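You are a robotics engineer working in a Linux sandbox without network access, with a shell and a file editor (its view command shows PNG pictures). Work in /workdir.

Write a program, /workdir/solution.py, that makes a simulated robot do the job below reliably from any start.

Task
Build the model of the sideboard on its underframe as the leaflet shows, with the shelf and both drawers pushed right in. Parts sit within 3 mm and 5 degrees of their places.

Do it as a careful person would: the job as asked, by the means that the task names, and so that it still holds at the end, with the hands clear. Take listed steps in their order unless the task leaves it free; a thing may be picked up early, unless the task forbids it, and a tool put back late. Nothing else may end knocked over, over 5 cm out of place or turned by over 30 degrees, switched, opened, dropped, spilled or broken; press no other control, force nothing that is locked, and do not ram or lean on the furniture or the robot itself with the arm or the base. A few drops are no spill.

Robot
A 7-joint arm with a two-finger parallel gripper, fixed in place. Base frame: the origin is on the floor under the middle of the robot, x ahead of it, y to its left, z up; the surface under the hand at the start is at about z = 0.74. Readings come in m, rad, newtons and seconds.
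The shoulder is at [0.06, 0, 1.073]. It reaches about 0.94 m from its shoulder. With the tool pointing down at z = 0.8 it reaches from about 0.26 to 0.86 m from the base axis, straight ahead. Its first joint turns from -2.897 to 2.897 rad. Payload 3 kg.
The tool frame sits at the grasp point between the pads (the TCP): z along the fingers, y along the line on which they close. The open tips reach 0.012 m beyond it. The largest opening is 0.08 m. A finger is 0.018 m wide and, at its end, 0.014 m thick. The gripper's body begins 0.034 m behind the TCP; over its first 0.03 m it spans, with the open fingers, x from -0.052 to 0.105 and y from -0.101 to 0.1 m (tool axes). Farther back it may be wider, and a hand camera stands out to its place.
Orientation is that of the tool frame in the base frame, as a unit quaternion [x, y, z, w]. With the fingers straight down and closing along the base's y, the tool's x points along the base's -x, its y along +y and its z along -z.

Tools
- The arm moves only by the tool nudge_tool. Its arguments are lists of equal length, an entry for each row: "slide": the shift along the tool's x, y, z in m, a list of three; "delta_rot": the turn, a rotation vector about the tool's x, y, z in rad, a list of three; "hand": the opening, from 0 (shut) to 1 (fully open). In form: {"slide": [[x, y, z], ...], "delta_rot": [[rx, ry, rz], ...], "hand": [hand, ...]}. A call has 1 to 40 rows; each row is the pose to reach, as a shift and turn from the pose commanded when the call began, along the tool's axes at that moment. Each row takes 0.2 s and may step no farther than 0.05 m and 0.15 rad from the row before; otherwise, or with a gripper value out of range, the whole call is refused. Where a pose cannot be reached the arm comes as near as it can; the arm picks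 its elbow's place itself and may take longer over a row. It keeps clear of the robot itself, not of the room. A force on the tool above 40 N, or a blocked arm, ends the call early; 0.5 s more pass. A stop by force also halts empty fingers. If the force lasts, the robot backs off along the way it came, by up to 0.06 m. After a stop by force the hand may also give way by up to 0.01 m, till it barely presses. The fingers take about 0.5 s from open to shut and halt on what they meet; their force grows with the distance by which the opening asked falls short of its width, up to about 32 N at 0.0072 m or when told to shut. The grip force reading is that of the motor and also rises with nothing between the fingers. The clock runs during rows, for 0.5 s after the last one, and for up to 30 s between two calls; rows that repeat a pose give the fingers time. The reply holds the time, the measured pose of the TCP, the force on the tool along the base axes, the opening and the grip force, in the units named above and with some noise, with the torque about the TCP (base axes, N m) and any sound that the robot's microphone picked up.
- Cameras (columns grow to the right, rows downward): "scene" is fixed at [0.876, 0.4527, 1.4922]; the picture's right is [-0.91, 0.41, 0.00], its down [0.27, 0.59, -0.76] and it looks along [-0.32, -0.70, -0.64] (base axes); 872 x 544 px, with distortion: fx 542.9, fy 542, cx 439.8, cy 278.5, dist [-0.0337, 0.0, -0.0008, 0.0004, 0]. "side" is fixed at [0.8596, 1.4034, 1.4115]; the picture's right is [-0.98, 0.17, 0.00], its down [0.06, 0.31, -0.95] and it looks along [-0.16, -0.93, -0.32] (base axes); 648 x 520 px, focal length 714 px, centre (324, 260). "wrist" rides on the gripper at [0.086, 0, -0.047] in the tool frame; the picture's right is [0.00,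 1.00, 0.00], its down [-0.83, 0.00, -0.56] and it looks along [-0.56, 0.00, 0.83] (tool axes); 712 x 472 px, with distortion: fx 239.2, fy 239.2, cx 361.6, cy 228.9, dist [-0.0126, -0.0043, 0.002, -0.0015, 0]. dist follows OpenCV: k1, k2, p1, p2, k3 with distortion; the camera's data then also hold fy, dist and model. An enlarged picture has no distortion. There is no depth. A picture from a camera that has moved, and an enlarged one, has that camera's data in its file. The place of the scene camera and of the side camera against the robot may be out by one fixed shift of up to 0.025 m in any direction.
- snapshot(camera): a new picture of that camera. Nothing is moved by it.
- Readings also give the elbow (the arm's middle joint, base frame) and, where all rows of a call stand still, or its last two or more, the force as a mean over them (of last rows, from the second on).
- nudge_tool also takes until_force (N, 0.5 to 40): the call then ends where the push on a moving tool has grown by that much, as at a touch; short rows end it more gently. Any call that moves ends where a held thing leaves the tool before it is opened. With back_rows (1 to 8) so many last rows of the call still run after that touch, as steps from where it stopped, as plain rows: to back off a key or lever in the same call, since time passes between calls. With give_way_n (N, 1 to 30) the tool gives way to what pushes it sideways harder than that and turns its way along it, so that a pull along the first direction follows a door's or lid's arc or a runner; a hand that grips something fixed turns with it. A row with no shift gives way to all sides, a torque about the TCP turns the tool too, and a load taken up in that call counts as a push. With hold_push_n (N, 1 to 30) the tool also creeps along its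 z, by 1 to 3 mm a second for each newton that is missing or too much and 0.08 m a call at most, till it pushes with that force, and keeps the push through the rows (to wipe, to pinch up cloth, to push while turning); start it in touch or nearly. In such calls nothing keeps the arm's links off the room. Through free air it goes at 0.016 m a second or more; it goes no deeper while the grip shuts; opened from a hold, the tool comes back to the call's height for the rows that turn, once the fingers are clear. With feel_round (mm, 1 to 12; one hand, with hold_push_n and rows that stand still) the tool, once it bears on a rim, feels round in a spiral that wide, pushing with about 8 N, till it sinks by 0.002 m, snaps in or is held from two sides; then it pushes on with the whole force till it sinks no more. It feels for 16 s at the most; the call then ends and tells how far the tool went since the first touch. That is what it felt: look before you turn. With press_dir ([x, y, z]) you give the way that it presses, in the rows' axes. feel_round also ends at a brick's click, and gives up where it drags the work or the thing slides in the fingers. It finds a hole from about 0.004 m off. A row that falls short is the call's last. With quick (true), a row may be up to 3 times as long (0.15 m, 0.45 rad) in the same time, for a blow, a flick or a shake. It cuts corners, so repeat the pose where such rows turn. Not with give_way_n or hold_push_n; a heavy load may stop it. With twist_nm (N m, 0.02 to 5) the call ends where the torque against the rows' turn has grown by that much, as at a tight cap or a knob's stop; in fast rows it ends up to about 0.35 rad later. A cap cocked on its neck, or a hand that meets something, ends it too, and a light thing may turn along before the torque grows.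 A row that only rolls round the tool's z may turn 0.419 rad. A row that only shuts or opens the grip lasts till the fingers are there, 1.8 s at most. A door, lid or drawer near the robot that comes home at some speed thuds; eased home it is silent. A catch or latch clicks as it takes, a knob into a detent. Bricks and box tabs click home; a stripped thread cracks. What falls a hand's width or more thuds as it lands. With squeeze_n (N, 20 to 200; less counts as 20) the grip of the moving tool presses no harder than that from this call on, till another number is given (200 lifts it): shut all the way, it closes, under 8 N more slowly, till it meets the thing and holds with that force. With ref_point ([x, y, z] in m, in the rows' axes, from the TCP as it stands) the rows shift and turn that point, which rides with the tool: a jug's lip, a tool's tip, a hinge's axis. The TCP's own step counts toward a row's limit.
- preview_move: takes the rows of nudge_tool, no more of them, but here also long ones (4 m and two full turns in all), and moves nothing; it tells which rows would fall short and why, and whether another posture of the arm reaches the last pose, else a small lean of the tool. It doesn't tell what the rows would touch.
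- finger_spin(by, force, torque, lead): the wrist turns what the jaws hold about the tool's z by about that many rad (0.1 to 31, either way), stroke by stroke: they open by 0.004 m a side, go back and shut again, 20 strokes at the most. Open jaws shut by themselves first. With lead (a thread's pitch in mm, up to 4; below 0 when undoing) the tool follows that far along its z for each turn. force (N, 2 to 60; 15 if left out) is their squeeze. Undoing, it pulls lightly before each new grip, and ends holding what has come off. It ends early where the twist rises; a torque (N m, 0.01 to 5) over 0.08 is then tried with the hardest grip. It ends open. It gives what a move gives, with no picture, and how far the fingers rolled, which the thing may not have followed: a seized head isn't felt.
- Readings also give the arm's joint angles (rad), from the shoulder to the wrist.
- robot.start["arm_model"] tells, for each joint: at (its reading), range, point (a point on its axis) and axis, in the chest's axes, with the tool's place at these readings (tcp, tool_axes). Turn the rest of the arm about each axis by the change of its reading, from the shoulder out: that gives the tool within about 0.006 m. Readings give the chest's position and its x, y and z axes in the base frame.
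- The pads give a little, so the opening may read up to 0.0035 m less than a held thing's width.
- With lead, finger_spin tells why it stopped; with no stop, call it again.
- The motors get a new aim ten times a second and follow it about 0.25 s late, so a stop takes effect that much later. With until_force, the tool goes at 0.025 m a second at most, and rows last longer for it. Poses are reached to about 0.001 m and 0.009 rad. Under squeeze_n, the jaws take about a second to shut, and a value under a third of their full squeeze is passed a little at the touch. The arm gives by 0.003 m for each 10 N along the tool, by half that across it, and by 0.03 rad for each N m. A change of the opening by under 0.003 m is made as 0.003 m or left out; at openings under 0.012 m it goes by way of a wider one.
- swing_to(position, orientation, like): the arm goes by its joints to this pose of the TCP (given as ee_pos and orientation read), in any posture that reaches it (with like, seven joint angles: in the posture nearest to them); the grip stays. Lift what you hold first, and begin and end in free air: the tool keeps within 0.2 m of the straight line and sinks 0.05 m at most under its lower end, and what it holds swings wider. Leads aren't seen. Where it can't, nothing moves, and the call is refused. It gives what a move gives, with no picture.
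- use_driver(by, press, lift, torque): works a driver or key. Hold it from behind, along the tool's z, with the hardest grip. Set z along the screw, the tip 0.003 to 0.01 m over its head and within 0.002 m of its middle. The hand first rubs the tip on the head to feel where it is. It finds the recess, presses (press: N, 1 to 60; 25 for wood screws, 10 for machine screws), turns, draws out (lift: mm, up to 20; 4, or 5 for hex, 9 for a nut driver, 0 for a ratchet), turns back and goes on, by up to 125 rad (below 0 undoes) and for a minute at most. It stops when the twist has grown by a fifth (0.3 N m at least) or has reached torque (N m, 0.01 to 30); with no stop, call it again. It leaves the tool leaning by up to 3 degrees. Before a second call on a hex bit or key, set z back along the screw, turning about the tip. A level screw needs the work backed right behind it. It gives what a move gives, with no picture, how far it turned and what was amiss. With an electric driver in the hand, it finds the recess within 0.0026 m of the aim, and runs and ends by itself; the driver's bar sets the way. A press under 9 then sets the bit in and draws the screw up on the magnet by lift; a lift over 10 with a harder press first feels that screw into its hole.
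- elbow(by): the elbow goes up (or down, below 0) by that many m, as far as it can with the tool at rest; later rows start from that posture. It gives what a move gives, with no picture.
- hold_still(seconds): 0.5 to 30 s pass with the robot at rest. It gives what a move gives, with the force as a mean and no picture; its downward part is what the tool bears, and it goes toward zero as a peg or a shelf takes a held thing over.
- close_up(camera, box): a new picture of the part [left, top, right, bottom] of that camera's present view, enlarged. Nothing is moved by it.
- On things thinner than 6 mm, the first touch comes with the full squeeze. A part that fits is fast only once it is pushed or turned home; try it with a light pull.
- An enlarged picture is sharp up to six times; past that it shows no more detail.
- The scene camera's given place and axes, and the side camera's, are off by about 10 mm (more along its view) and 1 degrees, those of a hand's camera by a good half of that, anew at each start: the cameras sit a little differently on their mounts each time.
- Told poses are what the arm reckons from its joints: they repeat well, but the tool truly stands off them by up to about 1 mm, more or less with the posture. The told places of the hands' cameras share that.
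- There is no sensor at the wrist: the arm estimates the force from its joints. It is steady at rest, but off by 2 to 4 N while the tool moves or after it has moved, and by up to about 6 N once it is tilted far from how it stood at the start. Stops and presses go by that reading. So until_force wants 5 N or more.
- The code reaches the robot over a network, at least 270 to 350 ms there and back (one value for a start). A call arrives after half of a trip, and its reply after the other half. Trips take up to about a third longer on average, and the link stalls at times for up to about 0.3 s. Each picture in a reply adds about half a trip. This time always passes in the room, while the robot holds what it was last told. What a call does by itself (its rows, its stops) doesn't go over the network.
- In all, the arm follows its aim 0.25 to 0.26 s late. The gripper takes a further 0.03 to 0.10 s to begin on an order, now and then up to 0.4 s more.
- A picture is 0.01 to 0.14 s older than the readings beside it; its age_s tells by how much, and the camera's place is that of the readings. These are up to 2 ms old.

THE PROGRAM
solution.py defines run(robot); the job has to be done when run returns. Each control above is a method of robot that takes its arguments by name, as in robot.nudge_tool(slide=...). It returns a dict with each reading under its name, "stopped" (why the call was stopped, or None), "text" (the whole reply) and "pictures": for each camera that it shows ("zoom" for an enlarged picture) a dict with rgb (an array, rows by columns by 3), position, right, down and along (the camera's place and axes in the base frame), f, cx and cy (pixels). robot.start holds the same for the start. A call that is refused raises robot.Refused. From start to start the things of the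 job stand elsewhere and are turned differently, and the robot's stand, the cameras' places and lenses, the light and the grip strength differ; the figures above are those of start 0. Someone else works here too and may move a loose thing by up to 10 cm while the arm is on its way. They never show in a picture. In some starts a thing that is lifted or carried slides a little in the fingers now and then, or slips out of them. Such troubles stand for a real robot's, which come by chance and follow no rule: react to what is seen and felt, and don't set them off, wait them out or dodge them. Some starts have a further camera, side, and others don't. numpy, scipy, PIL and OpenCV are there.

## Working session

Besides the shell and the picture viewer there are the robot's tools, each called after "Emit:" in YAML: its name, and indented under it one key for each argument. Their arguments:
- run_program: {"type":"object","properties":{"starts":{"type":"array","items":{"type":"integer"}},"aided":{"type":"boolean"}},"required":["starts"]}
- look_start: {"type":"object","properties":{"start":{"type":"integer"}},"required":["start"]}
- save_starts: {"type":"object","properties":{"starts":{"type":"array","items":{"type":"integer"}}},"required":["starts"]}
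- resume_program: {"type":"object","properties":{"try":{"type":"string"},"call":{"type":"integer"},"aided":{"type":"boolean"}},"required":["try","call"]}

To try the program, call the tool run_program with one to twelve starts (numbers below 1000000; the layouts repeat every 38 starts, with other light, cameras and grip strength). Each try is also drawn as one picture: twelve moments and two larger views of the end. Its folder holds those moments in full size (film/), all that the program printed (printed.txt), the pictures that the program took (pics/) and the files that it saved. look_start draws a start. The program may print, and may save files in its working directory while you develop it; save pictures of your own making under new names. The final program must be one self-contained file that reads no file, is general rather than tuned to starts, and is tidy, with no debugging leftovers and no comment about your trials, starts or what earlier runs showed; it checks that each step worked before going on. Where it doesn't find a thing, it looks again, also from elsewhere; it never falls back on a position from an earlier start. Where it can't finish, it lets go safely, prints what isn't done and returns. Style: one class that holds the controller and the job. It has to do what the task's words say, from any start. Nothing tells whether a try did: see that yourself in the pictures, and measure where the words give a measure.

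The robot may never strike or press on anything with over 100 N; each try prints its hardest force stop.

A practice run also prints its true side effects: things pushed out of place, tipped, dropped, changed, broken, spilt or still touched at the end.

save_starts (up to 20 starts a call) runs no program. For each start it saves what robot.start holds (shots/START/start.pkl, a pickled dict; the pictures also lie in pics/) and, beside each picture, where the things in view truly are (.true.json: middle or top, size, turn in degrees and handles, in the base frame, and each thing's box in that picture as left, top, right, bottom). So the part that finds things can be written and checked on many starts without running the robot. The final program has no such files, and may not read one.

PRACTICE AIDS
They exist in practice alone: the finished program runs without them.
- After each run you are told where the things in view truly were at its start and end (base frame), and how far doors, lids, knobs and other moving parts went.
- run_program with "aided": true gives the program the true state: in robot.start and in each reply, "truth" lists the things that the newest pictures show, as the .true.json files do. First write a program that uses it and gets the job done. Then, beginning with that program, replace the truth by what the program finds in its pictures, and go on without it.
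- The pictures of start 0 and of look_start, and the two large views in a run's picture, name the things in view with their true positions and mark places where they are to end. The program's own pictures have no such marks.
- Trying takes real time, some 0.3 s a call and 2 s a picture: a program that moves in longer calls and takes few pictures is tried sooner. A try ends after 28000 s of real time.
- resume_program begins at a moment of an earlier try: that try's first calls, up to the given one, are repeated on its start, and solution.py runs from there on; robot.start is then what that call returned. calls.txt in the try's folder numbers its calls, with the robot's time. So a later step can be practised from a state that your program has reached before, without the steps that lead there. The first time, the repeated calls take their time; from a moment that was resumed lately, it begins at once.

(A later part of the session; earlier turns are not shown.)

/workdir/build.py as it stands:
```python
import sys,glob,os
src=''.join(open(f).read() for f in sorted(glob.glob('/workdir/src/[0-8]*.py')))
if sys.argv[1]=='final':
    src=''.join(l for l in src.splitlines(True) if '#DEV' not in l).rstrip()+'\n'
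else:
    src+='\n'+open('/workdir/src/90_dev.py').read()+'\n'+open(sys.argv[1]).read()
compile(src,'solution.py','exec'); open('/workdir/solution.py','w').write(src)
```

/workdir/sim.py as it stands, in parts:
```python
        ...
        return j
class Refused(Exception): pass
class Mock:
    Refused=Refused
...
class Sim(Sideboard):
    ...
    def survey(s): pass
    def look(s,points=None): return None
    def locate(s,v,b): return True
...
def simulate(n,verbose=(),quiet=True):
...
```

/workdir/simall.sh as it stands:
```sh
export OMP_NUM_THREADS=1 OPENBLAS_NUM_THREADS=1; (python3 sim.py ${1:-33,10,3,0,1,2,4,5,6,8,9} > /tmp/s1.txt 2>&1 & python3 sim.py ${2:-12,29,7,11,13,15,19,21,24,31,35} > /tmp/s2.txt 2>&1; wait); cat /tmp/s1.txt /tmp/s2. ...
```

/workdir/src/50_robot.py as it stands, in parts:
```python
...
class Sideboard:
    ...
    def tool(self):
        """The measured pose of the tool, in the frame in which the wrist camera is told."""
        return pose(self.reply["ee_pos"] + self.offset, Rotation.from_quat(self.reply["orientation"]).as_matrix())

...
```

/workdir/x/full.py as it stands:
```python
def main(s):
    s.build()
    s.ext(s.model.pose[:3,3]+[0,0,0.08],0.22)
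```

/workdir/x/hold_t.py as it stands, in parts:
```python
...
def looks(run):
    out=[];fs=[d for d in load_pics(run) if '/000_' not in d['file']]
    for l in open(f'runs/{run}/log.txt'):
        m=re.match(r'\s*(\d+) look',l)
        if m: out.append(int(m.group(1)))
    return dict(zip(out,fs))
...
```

```bash
cd /workdir; python3 - <<'E'
s=open('sim.py').read()
s=s.replace("def look(s,points=None): return None","def look(s,points=None): return SimpleNamespace(hand=[],tool=s.tool())")
s=s.replace("class Refused(Exception): pass","class Refused(Exception): pass\nsearch_pose=lambda v,s,w,*a: w")
open('sim.py','w').write(s)
E
python3 build.py x/full.py; sed -n 80,120p sim.py | cut -c1-260; time bash simall.sh 0,1,2,3,4,5,6,7,8,9,10,11,12,13,14,15,16,17,18 19,20,21,22,23,24,25,26,27,28,29,30,31,32,33,34,35,36,37 | cut -c1-330
```

```text
        s.robot.grab=grip; s.taking=True; r=super().take(part,grip); s.taking=False; return r
    def bring_near(s,part):
        s.near.append(part.kind); return super().bring_near(part)
def simulate(n,verbose=(),quiet=True):
    global log
    j0=layout(n)
    if j0 is None: return None
    j=Sim.__new__(Sim); vars(j).update(vars(j0)); j.near=[]; j.verbose=verbose
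    if not hasattr(j,'arm'): j.arm=make_arm(pickle.load(open('shots/0/start.pkl','rb')))
    for t in j.things: t.handled=False; t.faint=False; t.home=t.pose
    if j.ground.shape[-1]==2: j.ground=depth_map(j.ground[:,0])
    j.failed_grips=[]; j.aim=j.tool(); j.robot=Mock(j,j.reply['joint angles'])
    costs=[]
    def qlog(*a):
        if a[0].startswith('     plan cost'):
            if a[1:]==(0,0): costs.append([j.done,j.where,1e9])
            costs[-1][2]=min(costs[-1][2],float(a[0].split()[-1]))
        if 'unwind' in a[0]: j.near.append('UNWIND')
    log=qlog if quiet else print
    t=time.time()
    import io,contextlib
    with contextlib.redirect_stdout(io.StringIO() if quiet else sys.stdout) as out: j.build()
    print(n,'done',j.done,'rows',j.robot.rows,'swivels',j.robot.sw,'t %.0f'%(time.time()-t),j.near,out.getvalue()[:70].strip() if quiet and j.done<18 else '',' '.join('%d:%s@%s=%.3f'%(*k,v) for k,v in j.robot.notes),'COSTS',' '.join('%d%s=%.0f'%tuple(c) for c 
    return j
if __name__=='__main__':
    for n in (map(int,sys.argv[1].split(',')) if len(sys.argv)>1 else range(38)): simulate(n,[int(a) for a in sys.argv[2:]])
Still running in the background as job /tmp/bash_jobs.1000/ec443c428359 (pid 15096).
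```

```bash
tail -n +28 /tmp/bash_jobs.1000/ec443c428359/stdout | cut -c1-300; cat /tmp/bash_jobs.1000/ec443c428359/stderr
```

```text
1 rows 2234 swivels 35 t 58 [drawer, drawer]  16:lim q6@T>sight=-.052 COSTS  R 0.49
2 rows 2371 swivels 10 t 51 [upright, wide panel]   COSTS  R 0.59
3 rows 2208 swivels 32 t 57 [drawer, drawer]  15:room@T>level_shelf=.004 16:bar@T>sight=.154 17:reach@T>sight=-.004 COSTS  R 0.51
4 rows 2431 swivels 14 t 46 [upright, upright, wide panel, drawer]  17:room@T>set_down=.008 COSTS  R 0.62
5 rows 2104 swivels 17 t 53 [drawer]   COSTS  R 0.56
6 rows 2699 swivels 23 t 77 [narrow panel, narrow panel, wide panel, drawer, drawer]   COSTS  R 0.61
7 rows 2141 swivels 23 t 65 [drawer]  15:bar@T>sight=.156 16:bar@T>sight=.162 17:room@T>take=.007 COSTS 16T>sight=27 R 0.49
8 rows 2169 swivels 21 t 52 [drawer, drawer]   COSTS  R 0.54
9 rows 2286 swivels 36 t 65 [upright, drawer]  17:lim q6@T>view_model=.018 17:reach@T>view_model=-.015 17:lim q1@T>view_model=.012 COSTS 17T>view_model=208 R 0.53
10 rows 2205 swivels 32 t 68 [drawer, drawer]  13:bar@T>take=.159 13:bar@take=.169 16:reach@T>sight=-.038 17:lim q4@T>sight=.037 COSTS 13T>take=33 R 0.49
11 rows 2378 swivels 27 t 55 [upright, upright, drawer, drawer]  14:bar@T>take=.156 14:bar@take=.163 14:bar@T>sight=.159 COSTS 14T>take=36 R 0.54
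12 rows 2026 swivels 18 t 39 []   COSTS  R 0.57
13 rows 2233 swivels 5 t 39 [narrow panel, wide panel]   COSTS  R 0.62
14 rows 2321 swivels 13 t 45 [wide panel, drawer, drawer]   COSTS  R 0.57
15 rows 2282 swivels 6 t 40 [upright, drawer, drawer]   COSTS  R 0.62
16 rows 2086 swivels 25 t 47 [drawer]  17:room@T>set_down=.006 COSTS  R 0.55
17 rows 2383 swivels 14 t 45 [narrow panel, wide panel, drawer]  17:room@T>set_down=.005 COSTS  R 0.62
18 rows 2222 swivels 12 t 54 [wide panel, drawer]   COSTS  R 0.53
19 done 9 rows 2080 swivels 9 t 31 [narrow panel, narrow panel, narrow panel, narrow panel, narrow panel, narrow panel, narrow panel, narrow panel, narrow panel, narrow panel, narrow panel, narrow panel, narrow panel, narrow panel, narrow panel, narrow panel, narrow panel, narrow panel, narrow panel
20 rows 2301 swivels 13 t 48 [wide panel, drawer, drawer]  17:room@T>set_down=.007 COSTS  R 0.58
21 rows 2283 swivels 15 t 48 [upright, upright, upright]   COSTS  R 0.56
22 rows 2271 swivels 29 t 59 [narrow panel, wide panel, drawer]  13:bar@T>take=.161 13:bar@take=.170 16:room@T>take=.004 16:reach@T>sight=-.002 COSTS 13T>take=37 R 0.55
23 rows 2468 swivels 31 t 74 [narrow panel, wide panel, drawer, drawer]  16:reach@T>sight=-.004 COSTS 16T>sight=26 R 0.53
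24 rows 2501 swivels 13 t 50 [upright, upright, upright, wide panel, drawer]  17:room@T>set_down=.006 COSTS  R 0.61
25 rows 2310 swivels 11 t 45 [narrow panel, wide panel, drawer]  16:room@T>sight=.007 COSTS  R 0.61
26 rows 2104 swivels 43 t 49 [drawer]  16:reach@T>push_home=-.008 16:lim q5@T>push_home=.034 COSTS 16T>view_model=38 R 0.54
27 rows 2245 swivels 8 t 43 [wide panel, drawer, drawer]  17:room@T>set_down=.006 COSTS  R 0.61
28 rows 2215 swivels 31 t 54 [drawer, drawer]  16:reach@T>sight=-.010 16:reach@T>view_model=-.017 17:bar@T>sight=.148 17:bar@slide_in=.167 COSTS 17T>sight=33 R 0.50
29 rows 2186 swivels 40 t 70 [drawer, drawer]  7:lim q4@T>sight=.023 8:lim q4@T>sight=.020 16:mast@T>sight=.119 16:lim q1@T>sight=.044 16:reach@T>sight=-.016 16:lim q6@T>sight=-.031 16:bar@T>view_model=.168 16:mast@T>view_model=.092 16:reach@T>view_model=-.026 17:room@T>take=.007 17:mast@T>sight=.11
30 rows 2394 swivels 17 t 52 [upright, upright, drawer, drawer]   COSTS  R 0.56
31 rows 2478 swivels 4 t 43 [upright, upright, wide panel, drawer, drawer]   COSTS  R 0.65
32 rows 2270 swivels 14 t 49 [upright, wide panel]   COSTS  R 0.55
33 rows 2280 swivels 49 t 81 [wide panel, top board, drawer]  14:bar@T>take=.148 14:mast@T>take=.086 14:bar@take=.165 14:mast@take=.101 14:mast@T>set_down=.113 15:lim q4@T>sight=.020 16:lim q4@T>sight=.033 17:room@T>take=.007 17:lim q4@T>sight=.029 COSTS 14T>take=71 15T>sight=35 16T>sight=27 R 0.45
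34 rows 2160 swivels 29 t 50 [drawer, drawer]   COSTS  R 0.51
35 rows 2536 swivels 14 t 48 [upright, upright, upright, wide panel, drawer, drawer]  17:room@T>take=.007 COSTS  R 0.60
36 rows 2147 swivels 29 t 61 [drawer]   COSTS  R 0.51
37 rows 2345 swivels 29 t 55 [wide panel, drawer, drawer]   COSTS  R 0.54

real	17m14.010s
user	33m39.809s
sys	0m5.266s
```

Emit:
resume_program:
  try: "040_start50"
  call: 326

```text
start 50: the program ran to its end; ended at 1064 s after 235 calls; force stops 0; side effects: none; picture: runs/041_start50/film.png
truly, at the start (base frame, m): model underframe middle [0.455, -0.412, 0.762], turned -126.0 degrees; bottom board middle [0.529, -0.109, 0.746], turned -137.0 degrees; top board middle [0.452, -0.018, 0.745], turned 39.0 degrees; bottom board middle [0.259, -0.357, 0.746], turned 51.0 degrees; top board middle [0.111, -0.357, 0.745], turned 51.0 degrees; upright middle [0.738, -0.105, 0.801], turned 147.0 degrees; upright middle [0.768, -0.124, 0.801], turned 147.0 degrees; grooved upright middle [0.679, -0.067, 0.801], turned 147.0 degrees; grooved upright middle [0.709, -0.086, 0.801], turned 147.0 degrees; upright middle [0.797, -0.143, 0.801], turned 147.0 degrees; wide back panel middle [0.165, -0.629, 0.795], turned -148.0 degrees; narrow back panel middle [0.184, -0.658, 0.795], turned -148.0 degrees; narrow back panel middle [0.202, -0.688, 0.795], turned -148.0 degrees; wide back panel middle [0.221, -0.718, 0.795], turned -148.0 degrees; striped model door middle [0.128, -0.569, 0.795], turned -148.0 degrees; striped model door middle [0.147, -0.599, 0.795], turned -148.0 degrees
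truly, at the end (base frame, m): model underframe middle [0.528, -0.445, 0.762], turned -107.0 degrees; bottom board middle [0.506, -0.438, 0.781], turned -107.0 degrees; top board middle [0.507, -0.438, 0.879], turned -107.0 degrees; bottom board middle [0.549, -0.452, 0.781], turned 73.0 degrees; top board middle [0.55, -0.452, 0.878], turned 73.0 degrees; upright middle [0.55, -0.37, 0.83], turned 73.0 degrees; upright middle [0.575, -0.289, 0.83], turned 72.0 degrees; grooved upright middle [0.528, -0.445, 0.83], turned -108.0 degrees; grooved upright middle [0.506, -0.52, 0.83], turned 73.0 degrees; upright middle [0.481, -0.601, 0.83], turned 73.0 degrees; wide back panel middle [0.6, -0.341, 0.828], turned 73.0 degrees; narrow back panel middle [0.576, -0.419, 0.828], turned -107.0 degrees; narrow back panel middle [0.554, -0.494, 0.828], turned -107.0 degrees; wide back panel middle [0.53, -0.571, 0.828], turned -107.0 degrees; striped model door middle [0.525, -0.318, 0.828], turned 73.0 degrees; striped model door middle [0.455, -0.548, 0.828], turned -107.0 degrees
All parts are put in, but these seem out of place: upright, door.
```

```bash
cd /workdir; grep "^19 " /tmp/s2.txt | cut -c330-900; timeout 200 python3 - <<'E' 2>&1 | grep -E "MOUNT|NOTE|STEP" | sed -n 1,50p | cut -c1-220
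import sys; sys.argv=['x']
src=open('sim.py').read().split("if __name__")[0]
exec(src)
simulate(19,quiet=False)
E
```

```text
ow panel', 'narrow panel', 'narrow panel'] Stopped: a narrow panel could not be put in. Not done: back panel, bac  COSTS  R 0.54
STEP 0 back bottom board
MOUNT bottom board effort 0.12 polar [1.05 0.45 0.75 1.29 0.   0.  ]
STEP 1 front bottom board
MOUNT bottom board effort 0.07 polar [ 0.19  0.51  0.76 -0.94  0.   -0.  ]
STEP 2 grooved upright
MOUNT grooved upright effort 1.11 polar [ 1.26  0.61  0.83 -1.86  0.    0.  ]
STEP 3 grooved upright
MOUNT grooved upright effort 0.11 polar [1.28 0.57 0.83 1.27 0.   0.  ]
STEP 4 upright
MOUNT upright effort 0.88 polar [1.25 0.64 0.83 1.3  0.   0.  ]
STEP 5 upright
MOUNT upright effort 0.88 polar [1.23 0.68 0.83 1.32 0.   0.  ]
STEP 6 upright
MOUNT upright effort 0.11 polar [1.22 0.71 0.83 1.33 0.   0.  ]
STEP 7 back panel
MOUNT wide panel effort 0.11 polar [ 0.12  0.79  0.83 -0.9  -0.   -0.  ]
STEP 8 back panel
MOUNT narrow panel effort 2.27 polar [ 0.15  0.81  0.83 -0.93 -0.   -0.  ]
NOTE near effort 0.61 [0.00 25.75 85.00 | 1760.0 1760.0 -729.0] [ 0.18  0.8   0.83 -0.95 -0.64 -0.46]
MOUNT narrow panel effort 0.04 polar [1.28 0.57 0.83 1.27 0.   0.  ]
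STEP 9 back panel
MOUNT narrow panel effort 4.63 polar [ 0.18  0.84  0.83 -0.95 -0.   -0.  ]
NOTE near effort 0.61 [0.00 25.75 85.00 | 1760.0 1760.0 -729.0] [ 0.2   0.83  0.83 -0.98 -0.65 -0.44]
MOUNT narrow panel effort 2.20 polar [ 0.15  0.81  0.83 -0.93 -0.   -0.  ]
NOTE near effort 0.04 [0.00 25.75 85.00 | 1760.0 1760.0 -729.0] [ 0.18  0.8   0.83 -0.95 -0.64 -0.46]
MOUNT narrow panel effort 2.20 polar [ 0.15  0.81  0.83 -0.93 -0.   -0.  ]
NOTE near effort 0.04 [0.00 25.75 85.00 | 1760.0 1760.0 -729.0] [ 0.18  0.8   0.83 -0.95 -0.64 -0.46]
MOUNT narrow panel effort 2.20 polar [ 0.15  0.81  0.83 -0.93 -0.   -0.  ]
NOTE near effort 0.04 [0.00 25.75 85.00 | 1760.0 1760.0 -729.0] [ 0.18  0.8   0.83 -0.95 -0.64 -0.46]
MOUNT narrow panel effort 2.20 polar [ 0.15  0.81  0.83 -0.93 -0.   -0.  ]
NOTE near effort 0.04 [0.00 25.75 85.00 | 1760.0 1760.0 -729.0] [ 0.18  0.8   0.83 -0.95 -0.64 -0.46]
MOUNT narrow panel effort 2.20 polar [ 0.15  0.81  0.83 -0.93 -0.   -0.  ]
NOTE near effort 0.04 [0.00 25.75 85.00 | 1760.0 1760.0 -729.0] [ 0.18  0.8   0.83 -0.95 -0.64 -0.46]
MOUNT narrow panel effort 2.20 polar [ 0.15  0.81  0.83 -0.93 -0.   -0.  ]
NOTE near effort 0.04 [0.00 25.75 85.00 | 1760.0 1760.0 -729.0] [ 0.18  0.8   0.83 -0.95 -0.64 -0.46]
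MOUNT narrow panel effort 2.20 polar [ 0.15  0.81  0.83 -0.93 -0.   -0.  ]
NOTE near effort 0.04 [0.00 25.75 85.00 | 1760.0 1760.0 -729.0] [ 0.18  0.8   0.83 -0.95 -0.64 -0.46]
MOUNT narrow panel effort 2.20 polar [ 0.15  0.81  0.83 -0.93 -0.   -0.  ]
NOTE near effort 0.04 [0.00 25.75 85.00 | 1760.0 1760.0 -729.0] [ 0.18  0.8   0.83 -0.95 -0.64 -0.46]
MOUNT narrow panel effort 2.20 polar [ 0.15  0.81  0.83 -0.93 -0.   -0.  ]
NOTE near effort 0.04 [0.00 25.75 85.00 | 1760.0 1760.0 -729.0] [ 0.18  0.8   0.83 -0.95 -0.64 -0.46]
MOUNT narrow panel effort 2.20 polar [ 0.15  0.81  0.83 -0.93 -0.   -0.  ]
NOTE near effort 0.04 [0.00 25.75 85.00 | 1760.0 1760.0 -729.0] [ 0.18  0.8   0.83 -0.95 -0.64 -0.46]
MOUNT narrow panel effort 2.20 polar [ 0.15  0.81  0.83 -0.93 -0.   -0.  ]
NOTE near effort 0.04 [0.00 25.75 85.00 | 1760.0 1760.0 -729.0] [ 0.18  0.8   0.83 -0.95 -0.64 -0.46]
MOUNT narrow panel effort 2.20 polar [ 0.15  0.81  0.83 -0.93 -0.   -0.  ]
NOTE near effort 0.04 [0.00 25.75 85.00 | 1760.0 1760.0 -729.0] [ 0.18  0.8   0.83 -0.95 -0.64 -0.46]
MOUNT narrow panel effort 2.20 polar [ 0.15  0.81  0.83 -0.93 -0.   -0.  ]
NOTE near effort 0.04 [0.00 25.75 85.00 | 1760.0 1760.0 -729.0] [ 0.18  0.8   0.83 -0.95 -0.64 -0.46]
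MOUNT narrow panel effort 2.20 polar [ 0.15  0.81  0.83 -0.93 -0.   -0.  ]
```

```bash
cd /workdir; grep -E "STEP|MOUNT|SLIDE|NOTE|LOST|way|hold sup|middle|WAY" runs/041_start50/log.txt | sed 's/doubt.*//' | cut -c1-150 | head -150
```

```text
STEP 15 shelf
MOUNT shelf effort 0.08 polar [-0.21  0.78  0.82  2.78 -0.32 -0.84]
     middle 0.33 of 0.51
     hold sup 0.77 w443 d(tool) [0.14 0.51 0.18 | -0.8 0.4 0.6] 
     middle 0.51 of 0.51
     hold sup 0.83 w475 d(tool) [-0.09 -0.00 0.11 | -0.5 1.1 0.2] 
     middle 0.54 of 0.51
     hold sup 0.79 w427 d(tool) [-0.09 0.00 0.02 | -0.6 -1.7 0.4] 
     middle 0.65 of 0.51
     hold sup 0.78 w448 d(tool) [11.88 0.00 -1.87 | -0.3 -55.4 -0.2] 
     middle -0.47 of 0.51
     hold sup 0.64 w294 d(tool) [0.03 0.01 -0.04 | 1.0 0.8 -0.7] 
     SLIDE 77 at 0.0 0.0 shove 12.9 held 0.1
     middle 0.01 of 0.51
     hold sup 0.70 w333 d(tool) [-0.77 0.03 -0.45 | 3.8 11.5 -3.3] 
     middle 0.22 of 0.51
     hold sup 0.68 w292 d(tool) [-0.25 0.01 -0.11 | 0.4 4.8 -0.7] 
     SLIDE 77 at 0.0 1.3 shove 12.8 held 0.4
     middle 0.12 of 0.51
     hold sup 0.80 w471 d(tool) [-0.40 0.01 -0.11 | 0.1 6.1 -0.7] 
     middle 0.18 of 0.51
     hold sup 0.59 w208 d(tool) [0.10 0.01 0.09 | 0.4 -1.2 -0.8] 
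     SLIDE 77 at 1.3 0.0 shove 11.4 held 0.2
     middle 0.13 of 0.51
     hold sup 0.75 w406 d(tool) [-0.15 0.01 0.07 | 0.0 0.9 -0.6] 
     middle 0.45 of 0.50
     hold sup 0.80 w492 d(tool) [10.70 0.00 -2.95 | 0.4 -39.5 -1.1] 
     SLIDE 77 at 0.0 -1.3 shove 12.1 held 11.3
     middle 0.14 of 0.49
     hold sup 0.76 w411 d(tool) [0.01 -0.01 0.05 | -0.3 -0.4 -0.3] 
     middle 0.33 of 0.48
     hold sup 0.75 w418 d(tool) [12.44 0.02 -3.15 | 2.1 -51.5 -2.7] 
     SLIDE 77 at -1.3 -0.0 shove 10.4 held 13.1
     middle -0.11 of 0.48
     hold sup 0.76 w418 d(tool) [0.66 0.02 0.46 | 3.2 -11.1 -3.3] 
     middle 0.43 of 0.47
     hold sup 0.88 w497 d(tool) [-10.93 -0.03 2.39 | -4.2 46.4 2.8] 
     SLIDE 77 at 0.0 2.2 shove 5.8 held 11.4
     middle -0.36 of 0.46
     hold sup 0.70 w339 d(tool) [0.44 -0.02 0.05 | -1.4 -5.8 0.7] 
     middle 0.42 of 0.46
     hold sup 0.88 w487 d(tool) [-11.34 -0.02 2.31 | -3.2 51.9 2.2] 
     SLIDE 77 at 1.6 1.6 shove 11.3 held 11.7
     middle 0.31 of 0.45
     hold sup 0.67 w334 d(tool) [-0.55 0.03 -0.48 | 4.2 7.9 -4.0] 
     middle 0.33 of 0.45
     hold sup 0.56 w175 d(tool) [-0.05 0.01 -0.04 | 0.0 2.3 -0.7] 
     SLIDE 77 at 2.2 0.0 shove 15.1 held 0.1
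     middle 0.26 of 0.45
     hold sup 0.56 w177 d(tool) [-0.26 -0.02 -0.12 | -4.3 5.4 3.0] 
     middle 0.18 of 0.45
     hold sup 0.75 w390 d(tool) [-0.25 -0.00 0.01 | -1.4 2.2 0.8] 
     SLIDE 77 at 1.6 -1.6 shove 10.0 held 0.3
NOTE down lies [-0.92  0.5   0.75  2.12  0.25  0.16] effort 0.14 then 0.11 [-9.22 -161.89 0.11 | -0.3 2.8 1547.4]
     middle 0.45 of 0.45
     hold sup 0.71 w349 d(tool) [-10.38 -0.01 2.74 | -3.2 45.1 2.1] 
MOUNT shelf effort 13.05 polar [-0.94  0.51  0.75  2.15  0.56  0.36]
NOTE near effort 0.11 [-12.70 0.00 62.50 | 0.0 2356.2 0.0] [-0.92  0.5   0.76 -1.01  0.66  0.42]
     middle 0.59 of 0.45
     hold sup 0.99 w632 d(tool) [-0.50 0.45 -0.25 | -1.5 -1.4 2.1] 
     middle 0.36 of 0.45
     hold sup 0.88 w576 d(tool) [-0.60 0.00 0.20 | 0.4 -1.7 1.7] 
MOUNT shelf effort 0.59 polar [-0.1   0.62  0.82  2.67 -0.41 -0.81]
     middle 0.51 of 0.45
     hold sup 0.70 w317 d(tool) [0.53 0.45 0.55 | 2.2 6.3 -1.6] 
     middle 0.56 of 0.45
     hold sup 0.77 w419 d(tool) [-0.03 0.01 -0.07 | 6.2 3.3 -4.6] 
     middle 0.60 of 0.45
     hold sup 0.81 w471 d(tool) [-0.03 0.00 0.05 | 2.8 -2.7 -2.0] 
     middle 0.63 of 0.45
     hold sup 0.86 w494 d(tool) [-0.07 0.00 0.05 | 0.4 -0.6 -0.2] 
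     middle 0.61 of 0.46
     hold sup 0.88 w493 d(tool) [0.06 0.00 0.04 | 1.0 -1.4 -0.6] 
     SLIDE 77 at 0.0 0.0 shove 0.0 held 0.1
     middle 0.61 of 0.46
     hold sup 0.89 w495 d(tool) [0.08 0.01 0.05 | 0.8 -1.1 -0.5] 
     SLIDE 69 at 0.0 0.0 shove 0.3 held 0.1
     way 27.0
     WAY 0.71 [-0.36 -0.46 0.52 | -5.8 5.8 -5.8]
STEP 16 lower drawer
MOUNT drawer effort 0.02 polar [-0.32  0.55  0.78 -0.73 -0.26 -0.29]
     middle 0.28 of 0.46
     hold sup 0.67 w456 d(tool) [-1.08 0.46 0.04 | 2.1 10.3 -1.5] 
     middle 0.47 of 0.46
     hold sup 0.65 w427 d(tool) [0.17 0.00 -0.13 | -1.1 7.3 1.6] 
     middle 0.32 of 0.46
     hold sup 0.71 w504 d(tool) [0.10 -0.00 -0.23 | -0.2 2.2 0.7] 
     middle 0.31 of 0.45
     hold sup 0.66 w474 d(tool) [0.15 -0.00 -0.08 | 0.2 0.9 0.7] 
     SLIDE 77 at 0.0 0.0 shove -0.0 held 0.2
     middle 0.42 of 0.45
     hold sup 0.58 w353 d(tool) [0.24 -0.00 -0.13 | -1.5 2.7 0.9] 
     SLIDE 69 at 0.0 0.0 shove -0.2 held 0.4
     way 36.0
     WAY 0.70 [-0.05 0.04 -0.10 | -2.3 -1.2 5.1]
STEP 17 upper drawer
MOUNT drawer effort 0.05 polar [-1.25  0.53  0.78  0.32  0.04 -0.13]
     middle 0.53 of 0.45
     hold sup 0.75 w746 d(tool) [-0.55 0.45 -0.64 | -1.7 2.5 0.7] 
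     middle 0.44 of 0.45
     hold sup 0.78 w763 d(tool) [0.08 0.00 -0.21 | -2.6 -0.5 1.9] 
     middle 0.44 of 0.45
     hold sup 0.71 w731 d(tool) [0.05 -0.00 -0.06 | -1.2 -0.2 0.9] 
     middle 0.48 of 0.45
     hold sup 0.72 w740 d(tool) [0.21 0.00 -0.11 | -0.2 1.0 0.2] 
     SLIDE 77 at 0.0 0.0 shove 0.1 held 0.3
     middle 0.51 of 0.45
     hold sup 0.75 w638 d(tool) [0.06 0.00 -0.05 | -0.7 3.3 0.2] 
     SLIDE 69 at 0.0 0.0 shove 0.1 held 0.3
     way 20.0
     WAY 0.90 [0.06 -1.06 -0.19 | -9.1 0.2 -0.8]
NOTE inspect 1.5/0.69/620 1.3/0.63/27 2.5/0.83/602 2.8/0.86/869 1.3/0.79/225 1.2/0.70/220 1.1/0.69/252 3.9/0.75/204 1.2/0.85/204 1.2/0.83/84 5.7/0.74/
```

```bash
cd /workdir; awk '/shelf level/{f=1} f' runs/041_start50/log.txt | sed 's/doubt.*//' | cut -c1-190 | head -40;  python3 - <<'E'
import sys; sys.path[:0]=['/workdir','/workdir/x']
from hold_t import *
L=looks('041_start50'); print(list(L)[:8], [d['file'][-14:] for d in list(L.values())[:8]])
ks=list(L)[2:8]
ims=[cv2.resize(cv2.imread(L[k]['file'])[290:440,210:510],None,fx=2.7,fy=2.7,interpolation=cv2.INTER_CUBIC) for k in ks]
cv2.imwrite('x/v.png',np.vstack([np.hstack(ims[k:k+2]) for k in range(0,6,2)]))
E
```

```text
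CK 341 shelf level real 980
     plan cost 1.1 0 0
 342 t696 send n6  err [-0.15 0.22 -0.45 | 3.6 -3.2 -2.2] F[0.1, 2.1, -0.3] q-0.6,0.1,-0.1,2.8,0.1,0.2,-0.1 w74.5 [-50.28 -115.70 46.89 | 1015.9 917.7 -1442.1] 
     swivel [-1.02  0.15  0.24  2.76 -0.15  0.24  0.11] [-1.02  0.15  0.24  2.76 -0.13  0.24  0.09] [0.13 0.29 0.40 | 0.0 0.0 -2.6] 
 344 t700 send n7  err [-0.48 0.37 0.63 | 4.0 2.9 -6.5] F[-0.25, 0.77, -0.87] q-1.5,0.3,0.4,2.7,-0.1,-0.2,-0.3 w74.5 [39.44 -71.36 79.50 | 1209.8 1203.8 -1217.2] 
 345 look f239 off [-0.32 -0.15 0.17 | 1.3 1.0 -0.7]
     kept 0.79 w428 [-0.09 0.03 0.02 | -0.6 -1.7 0.4]
     middle 0.54 of 0.51
     hold sup 0.79 w427 d(tool) [-0.09 0.00 0.02 | -0.6 -1.7 0.4] 
     locate underframe sup 0.71 n630 d [-0.71 0.59 0.22 | -0.2 -1.2 3.1]
 346 t702 send n5  err [0.72 -0.25 0.11 | 2.6 -0.9 -1.5] F[-0.9, 2.2, -1.4] q-1.4,0.3,0.4,2.7,-0.1,-0.1,-0.3 w74.5 [38.88 -52.02 79.95 | 1208.5 1209.8 -1212.6] 
 347 look f239 off [0.07 -0.45 0.16 | 0.4 2.4 -1.1]
     kept 0.67 w287 [0.36 -0.03 0.15 | -0.3 -4.3 0.2]
     likeliest 0.0:0.67/287/4095 13.0:0.78/449/4099
     middle 0.65 of 0.51
     hold sup 0.78 w448 d(tool) [11.88 0.00 -1.87 | -0.3 -55.4 -0.2] 
     locate underframe sup 0.68 n673 d [-0.07 -0.12 0.08 | 0.3 -0.4 0.5]
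 348 t705 send n5  err [-0.60 -0.80 0.20 | -2.6 -1.1 0.2] F[-4.2, 1.6, -1.4] q-1.4,0.3,0.4,2.6,-0.1,-0.0,-0.3 w74.5 [39.99 -51.75 90.24 | 1211.5 1210.0 -1206.9] 
 349 t706 send n2  err [-0.32 0.08 -0.11 | -3.4 -2.9 2.1] F[-4.1, 1.6, -1.6] q-1.4,0.3,0.4,2.6,-0.1,-0.0,-0.3 w74.5 [39.00 -48.04 90.05 | 1211.3 1212.6 -1204.8] 
 350 t708 send n4 {'until_force': 10} err [-0.35 0.03 0.68 | -4.6 -2.8 -4.4] F[-1.7, 0.8, -2.1] q-1.3,0.3,0.4,2.6,-0.1,-0.0,-0.3 w74.5 [39.45 -41.03 90.88 | 1217.1 1209.3 -1208.6] 
 351 look f239 off [-0.24 0.36 0.33 | -0.6 2.7 -0.2]
     kept 0.64 w295 [0.03 -0.97 -0.04 | 1.0 0.8 -0.7]
     middle -0.47 of 0.51
     hold sup 0.64 w294 d(tool) [0.03 0.01 -0.04 | 1.0 0.8 -0.7] 
     shove sup 0.70 [-2.67 10.74 -0.69 | -9.4 -3.3 32.7]
     SLIDE 77 at 0.0 0.0 shove 12.9 held 0.1
 352 t710 send n3  err [-0.07 0.01 -0.00 | -3.2 -3.0 0.2] F[0.4, 0.9, -2.2] q-1.4,0.3,0.4,2.6,-0.1,-0.0,-0.3 w74.5 [39.02 -52.79 90.15 | 1212.5 1211.9 -1206.4] 
 353 t711 send n3  err [0.03 0.22 0.19 | -3.4 -2.6 2.7] F[-0.1, 1.5, -1.9] q-1.3,0.3,0.4,2.6,-0.1,-0.0,-0.3 w74.5 [38.65 -52.85 81.24 | 1210.7 1212.7 -1204.4] 
 354 look f239 off [-0.01 -0.01 -0.01 | 0.4 2.7 0.4]
     kept 0.70 w334 [-0.77 -0.47 -0.45 | 3.8 11.5 -3.3]
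     middle 0.01 of 0.51
     hold sup 0.70 w333 d(tool) [-0.77 0.03 -0.45 | 3.8 11.5 -3.3] 
     locate underframe sup 0.44 n721 d [-0.82 5.82 -0.30 | 1.5 5.9 7.3]
     locate underframe sup 0.67 n665 d [-2.43 10.73 -0.17 | 0.1 -2.2 34.3]
 355 t714 send n5  err [-0.73 -0.59 -0.04 | 2.2 2.6 -4.0] F[-2.9, 0.2, -1.6] q-1.4,0.3,0.4,2.6,-0.1,0.0,-0.3 w74.5 [40.13 -52.03 90.56 | 1209.4 1205.1 -1214.0] 
 356 t715 send n2  err [-0.33 0.07 0.25 | 2.0 2.7 -2.1] F[-3.2, 1.8, -1.9] q-1.4,0.3,0.4,2.6,-0.1,0.0,-0.3 w74.5 [39.25 -48.07 90.87 | 1208.2 1205.8 -1212.4] 
 357 t716 send n4 {'until_force': 10} err [-0.20 0.03 0.44 | 1.7 0.7 -3.9] F[-2.3, 0.8, -1.0] q-1.4,0.3,0.4,2.6,-0.1,0.0,-0.3 w74.5 [39.31 -40.93 91.16 | 1210.5 1206.9 -1213.5] 
 358 look f239 off [-0.06 -0.08 0.42 | 0.1 3.9 -1.1]
     kept 0.68 w293 [-0.25 -0.29 -0.11 | 0.4 4.8 -0.7]
     middle 0.22 of 0.51
[329, 334, 341, 345, 347, 351, 354, 358] ['/369_wrist.png', 's/372_zoom.png', '/377_wrist.png', '/385_wrist.png', '/389_wrist.png', '/391_wrist.png', '/395_wrist.png', '/398_wrist.png']
```

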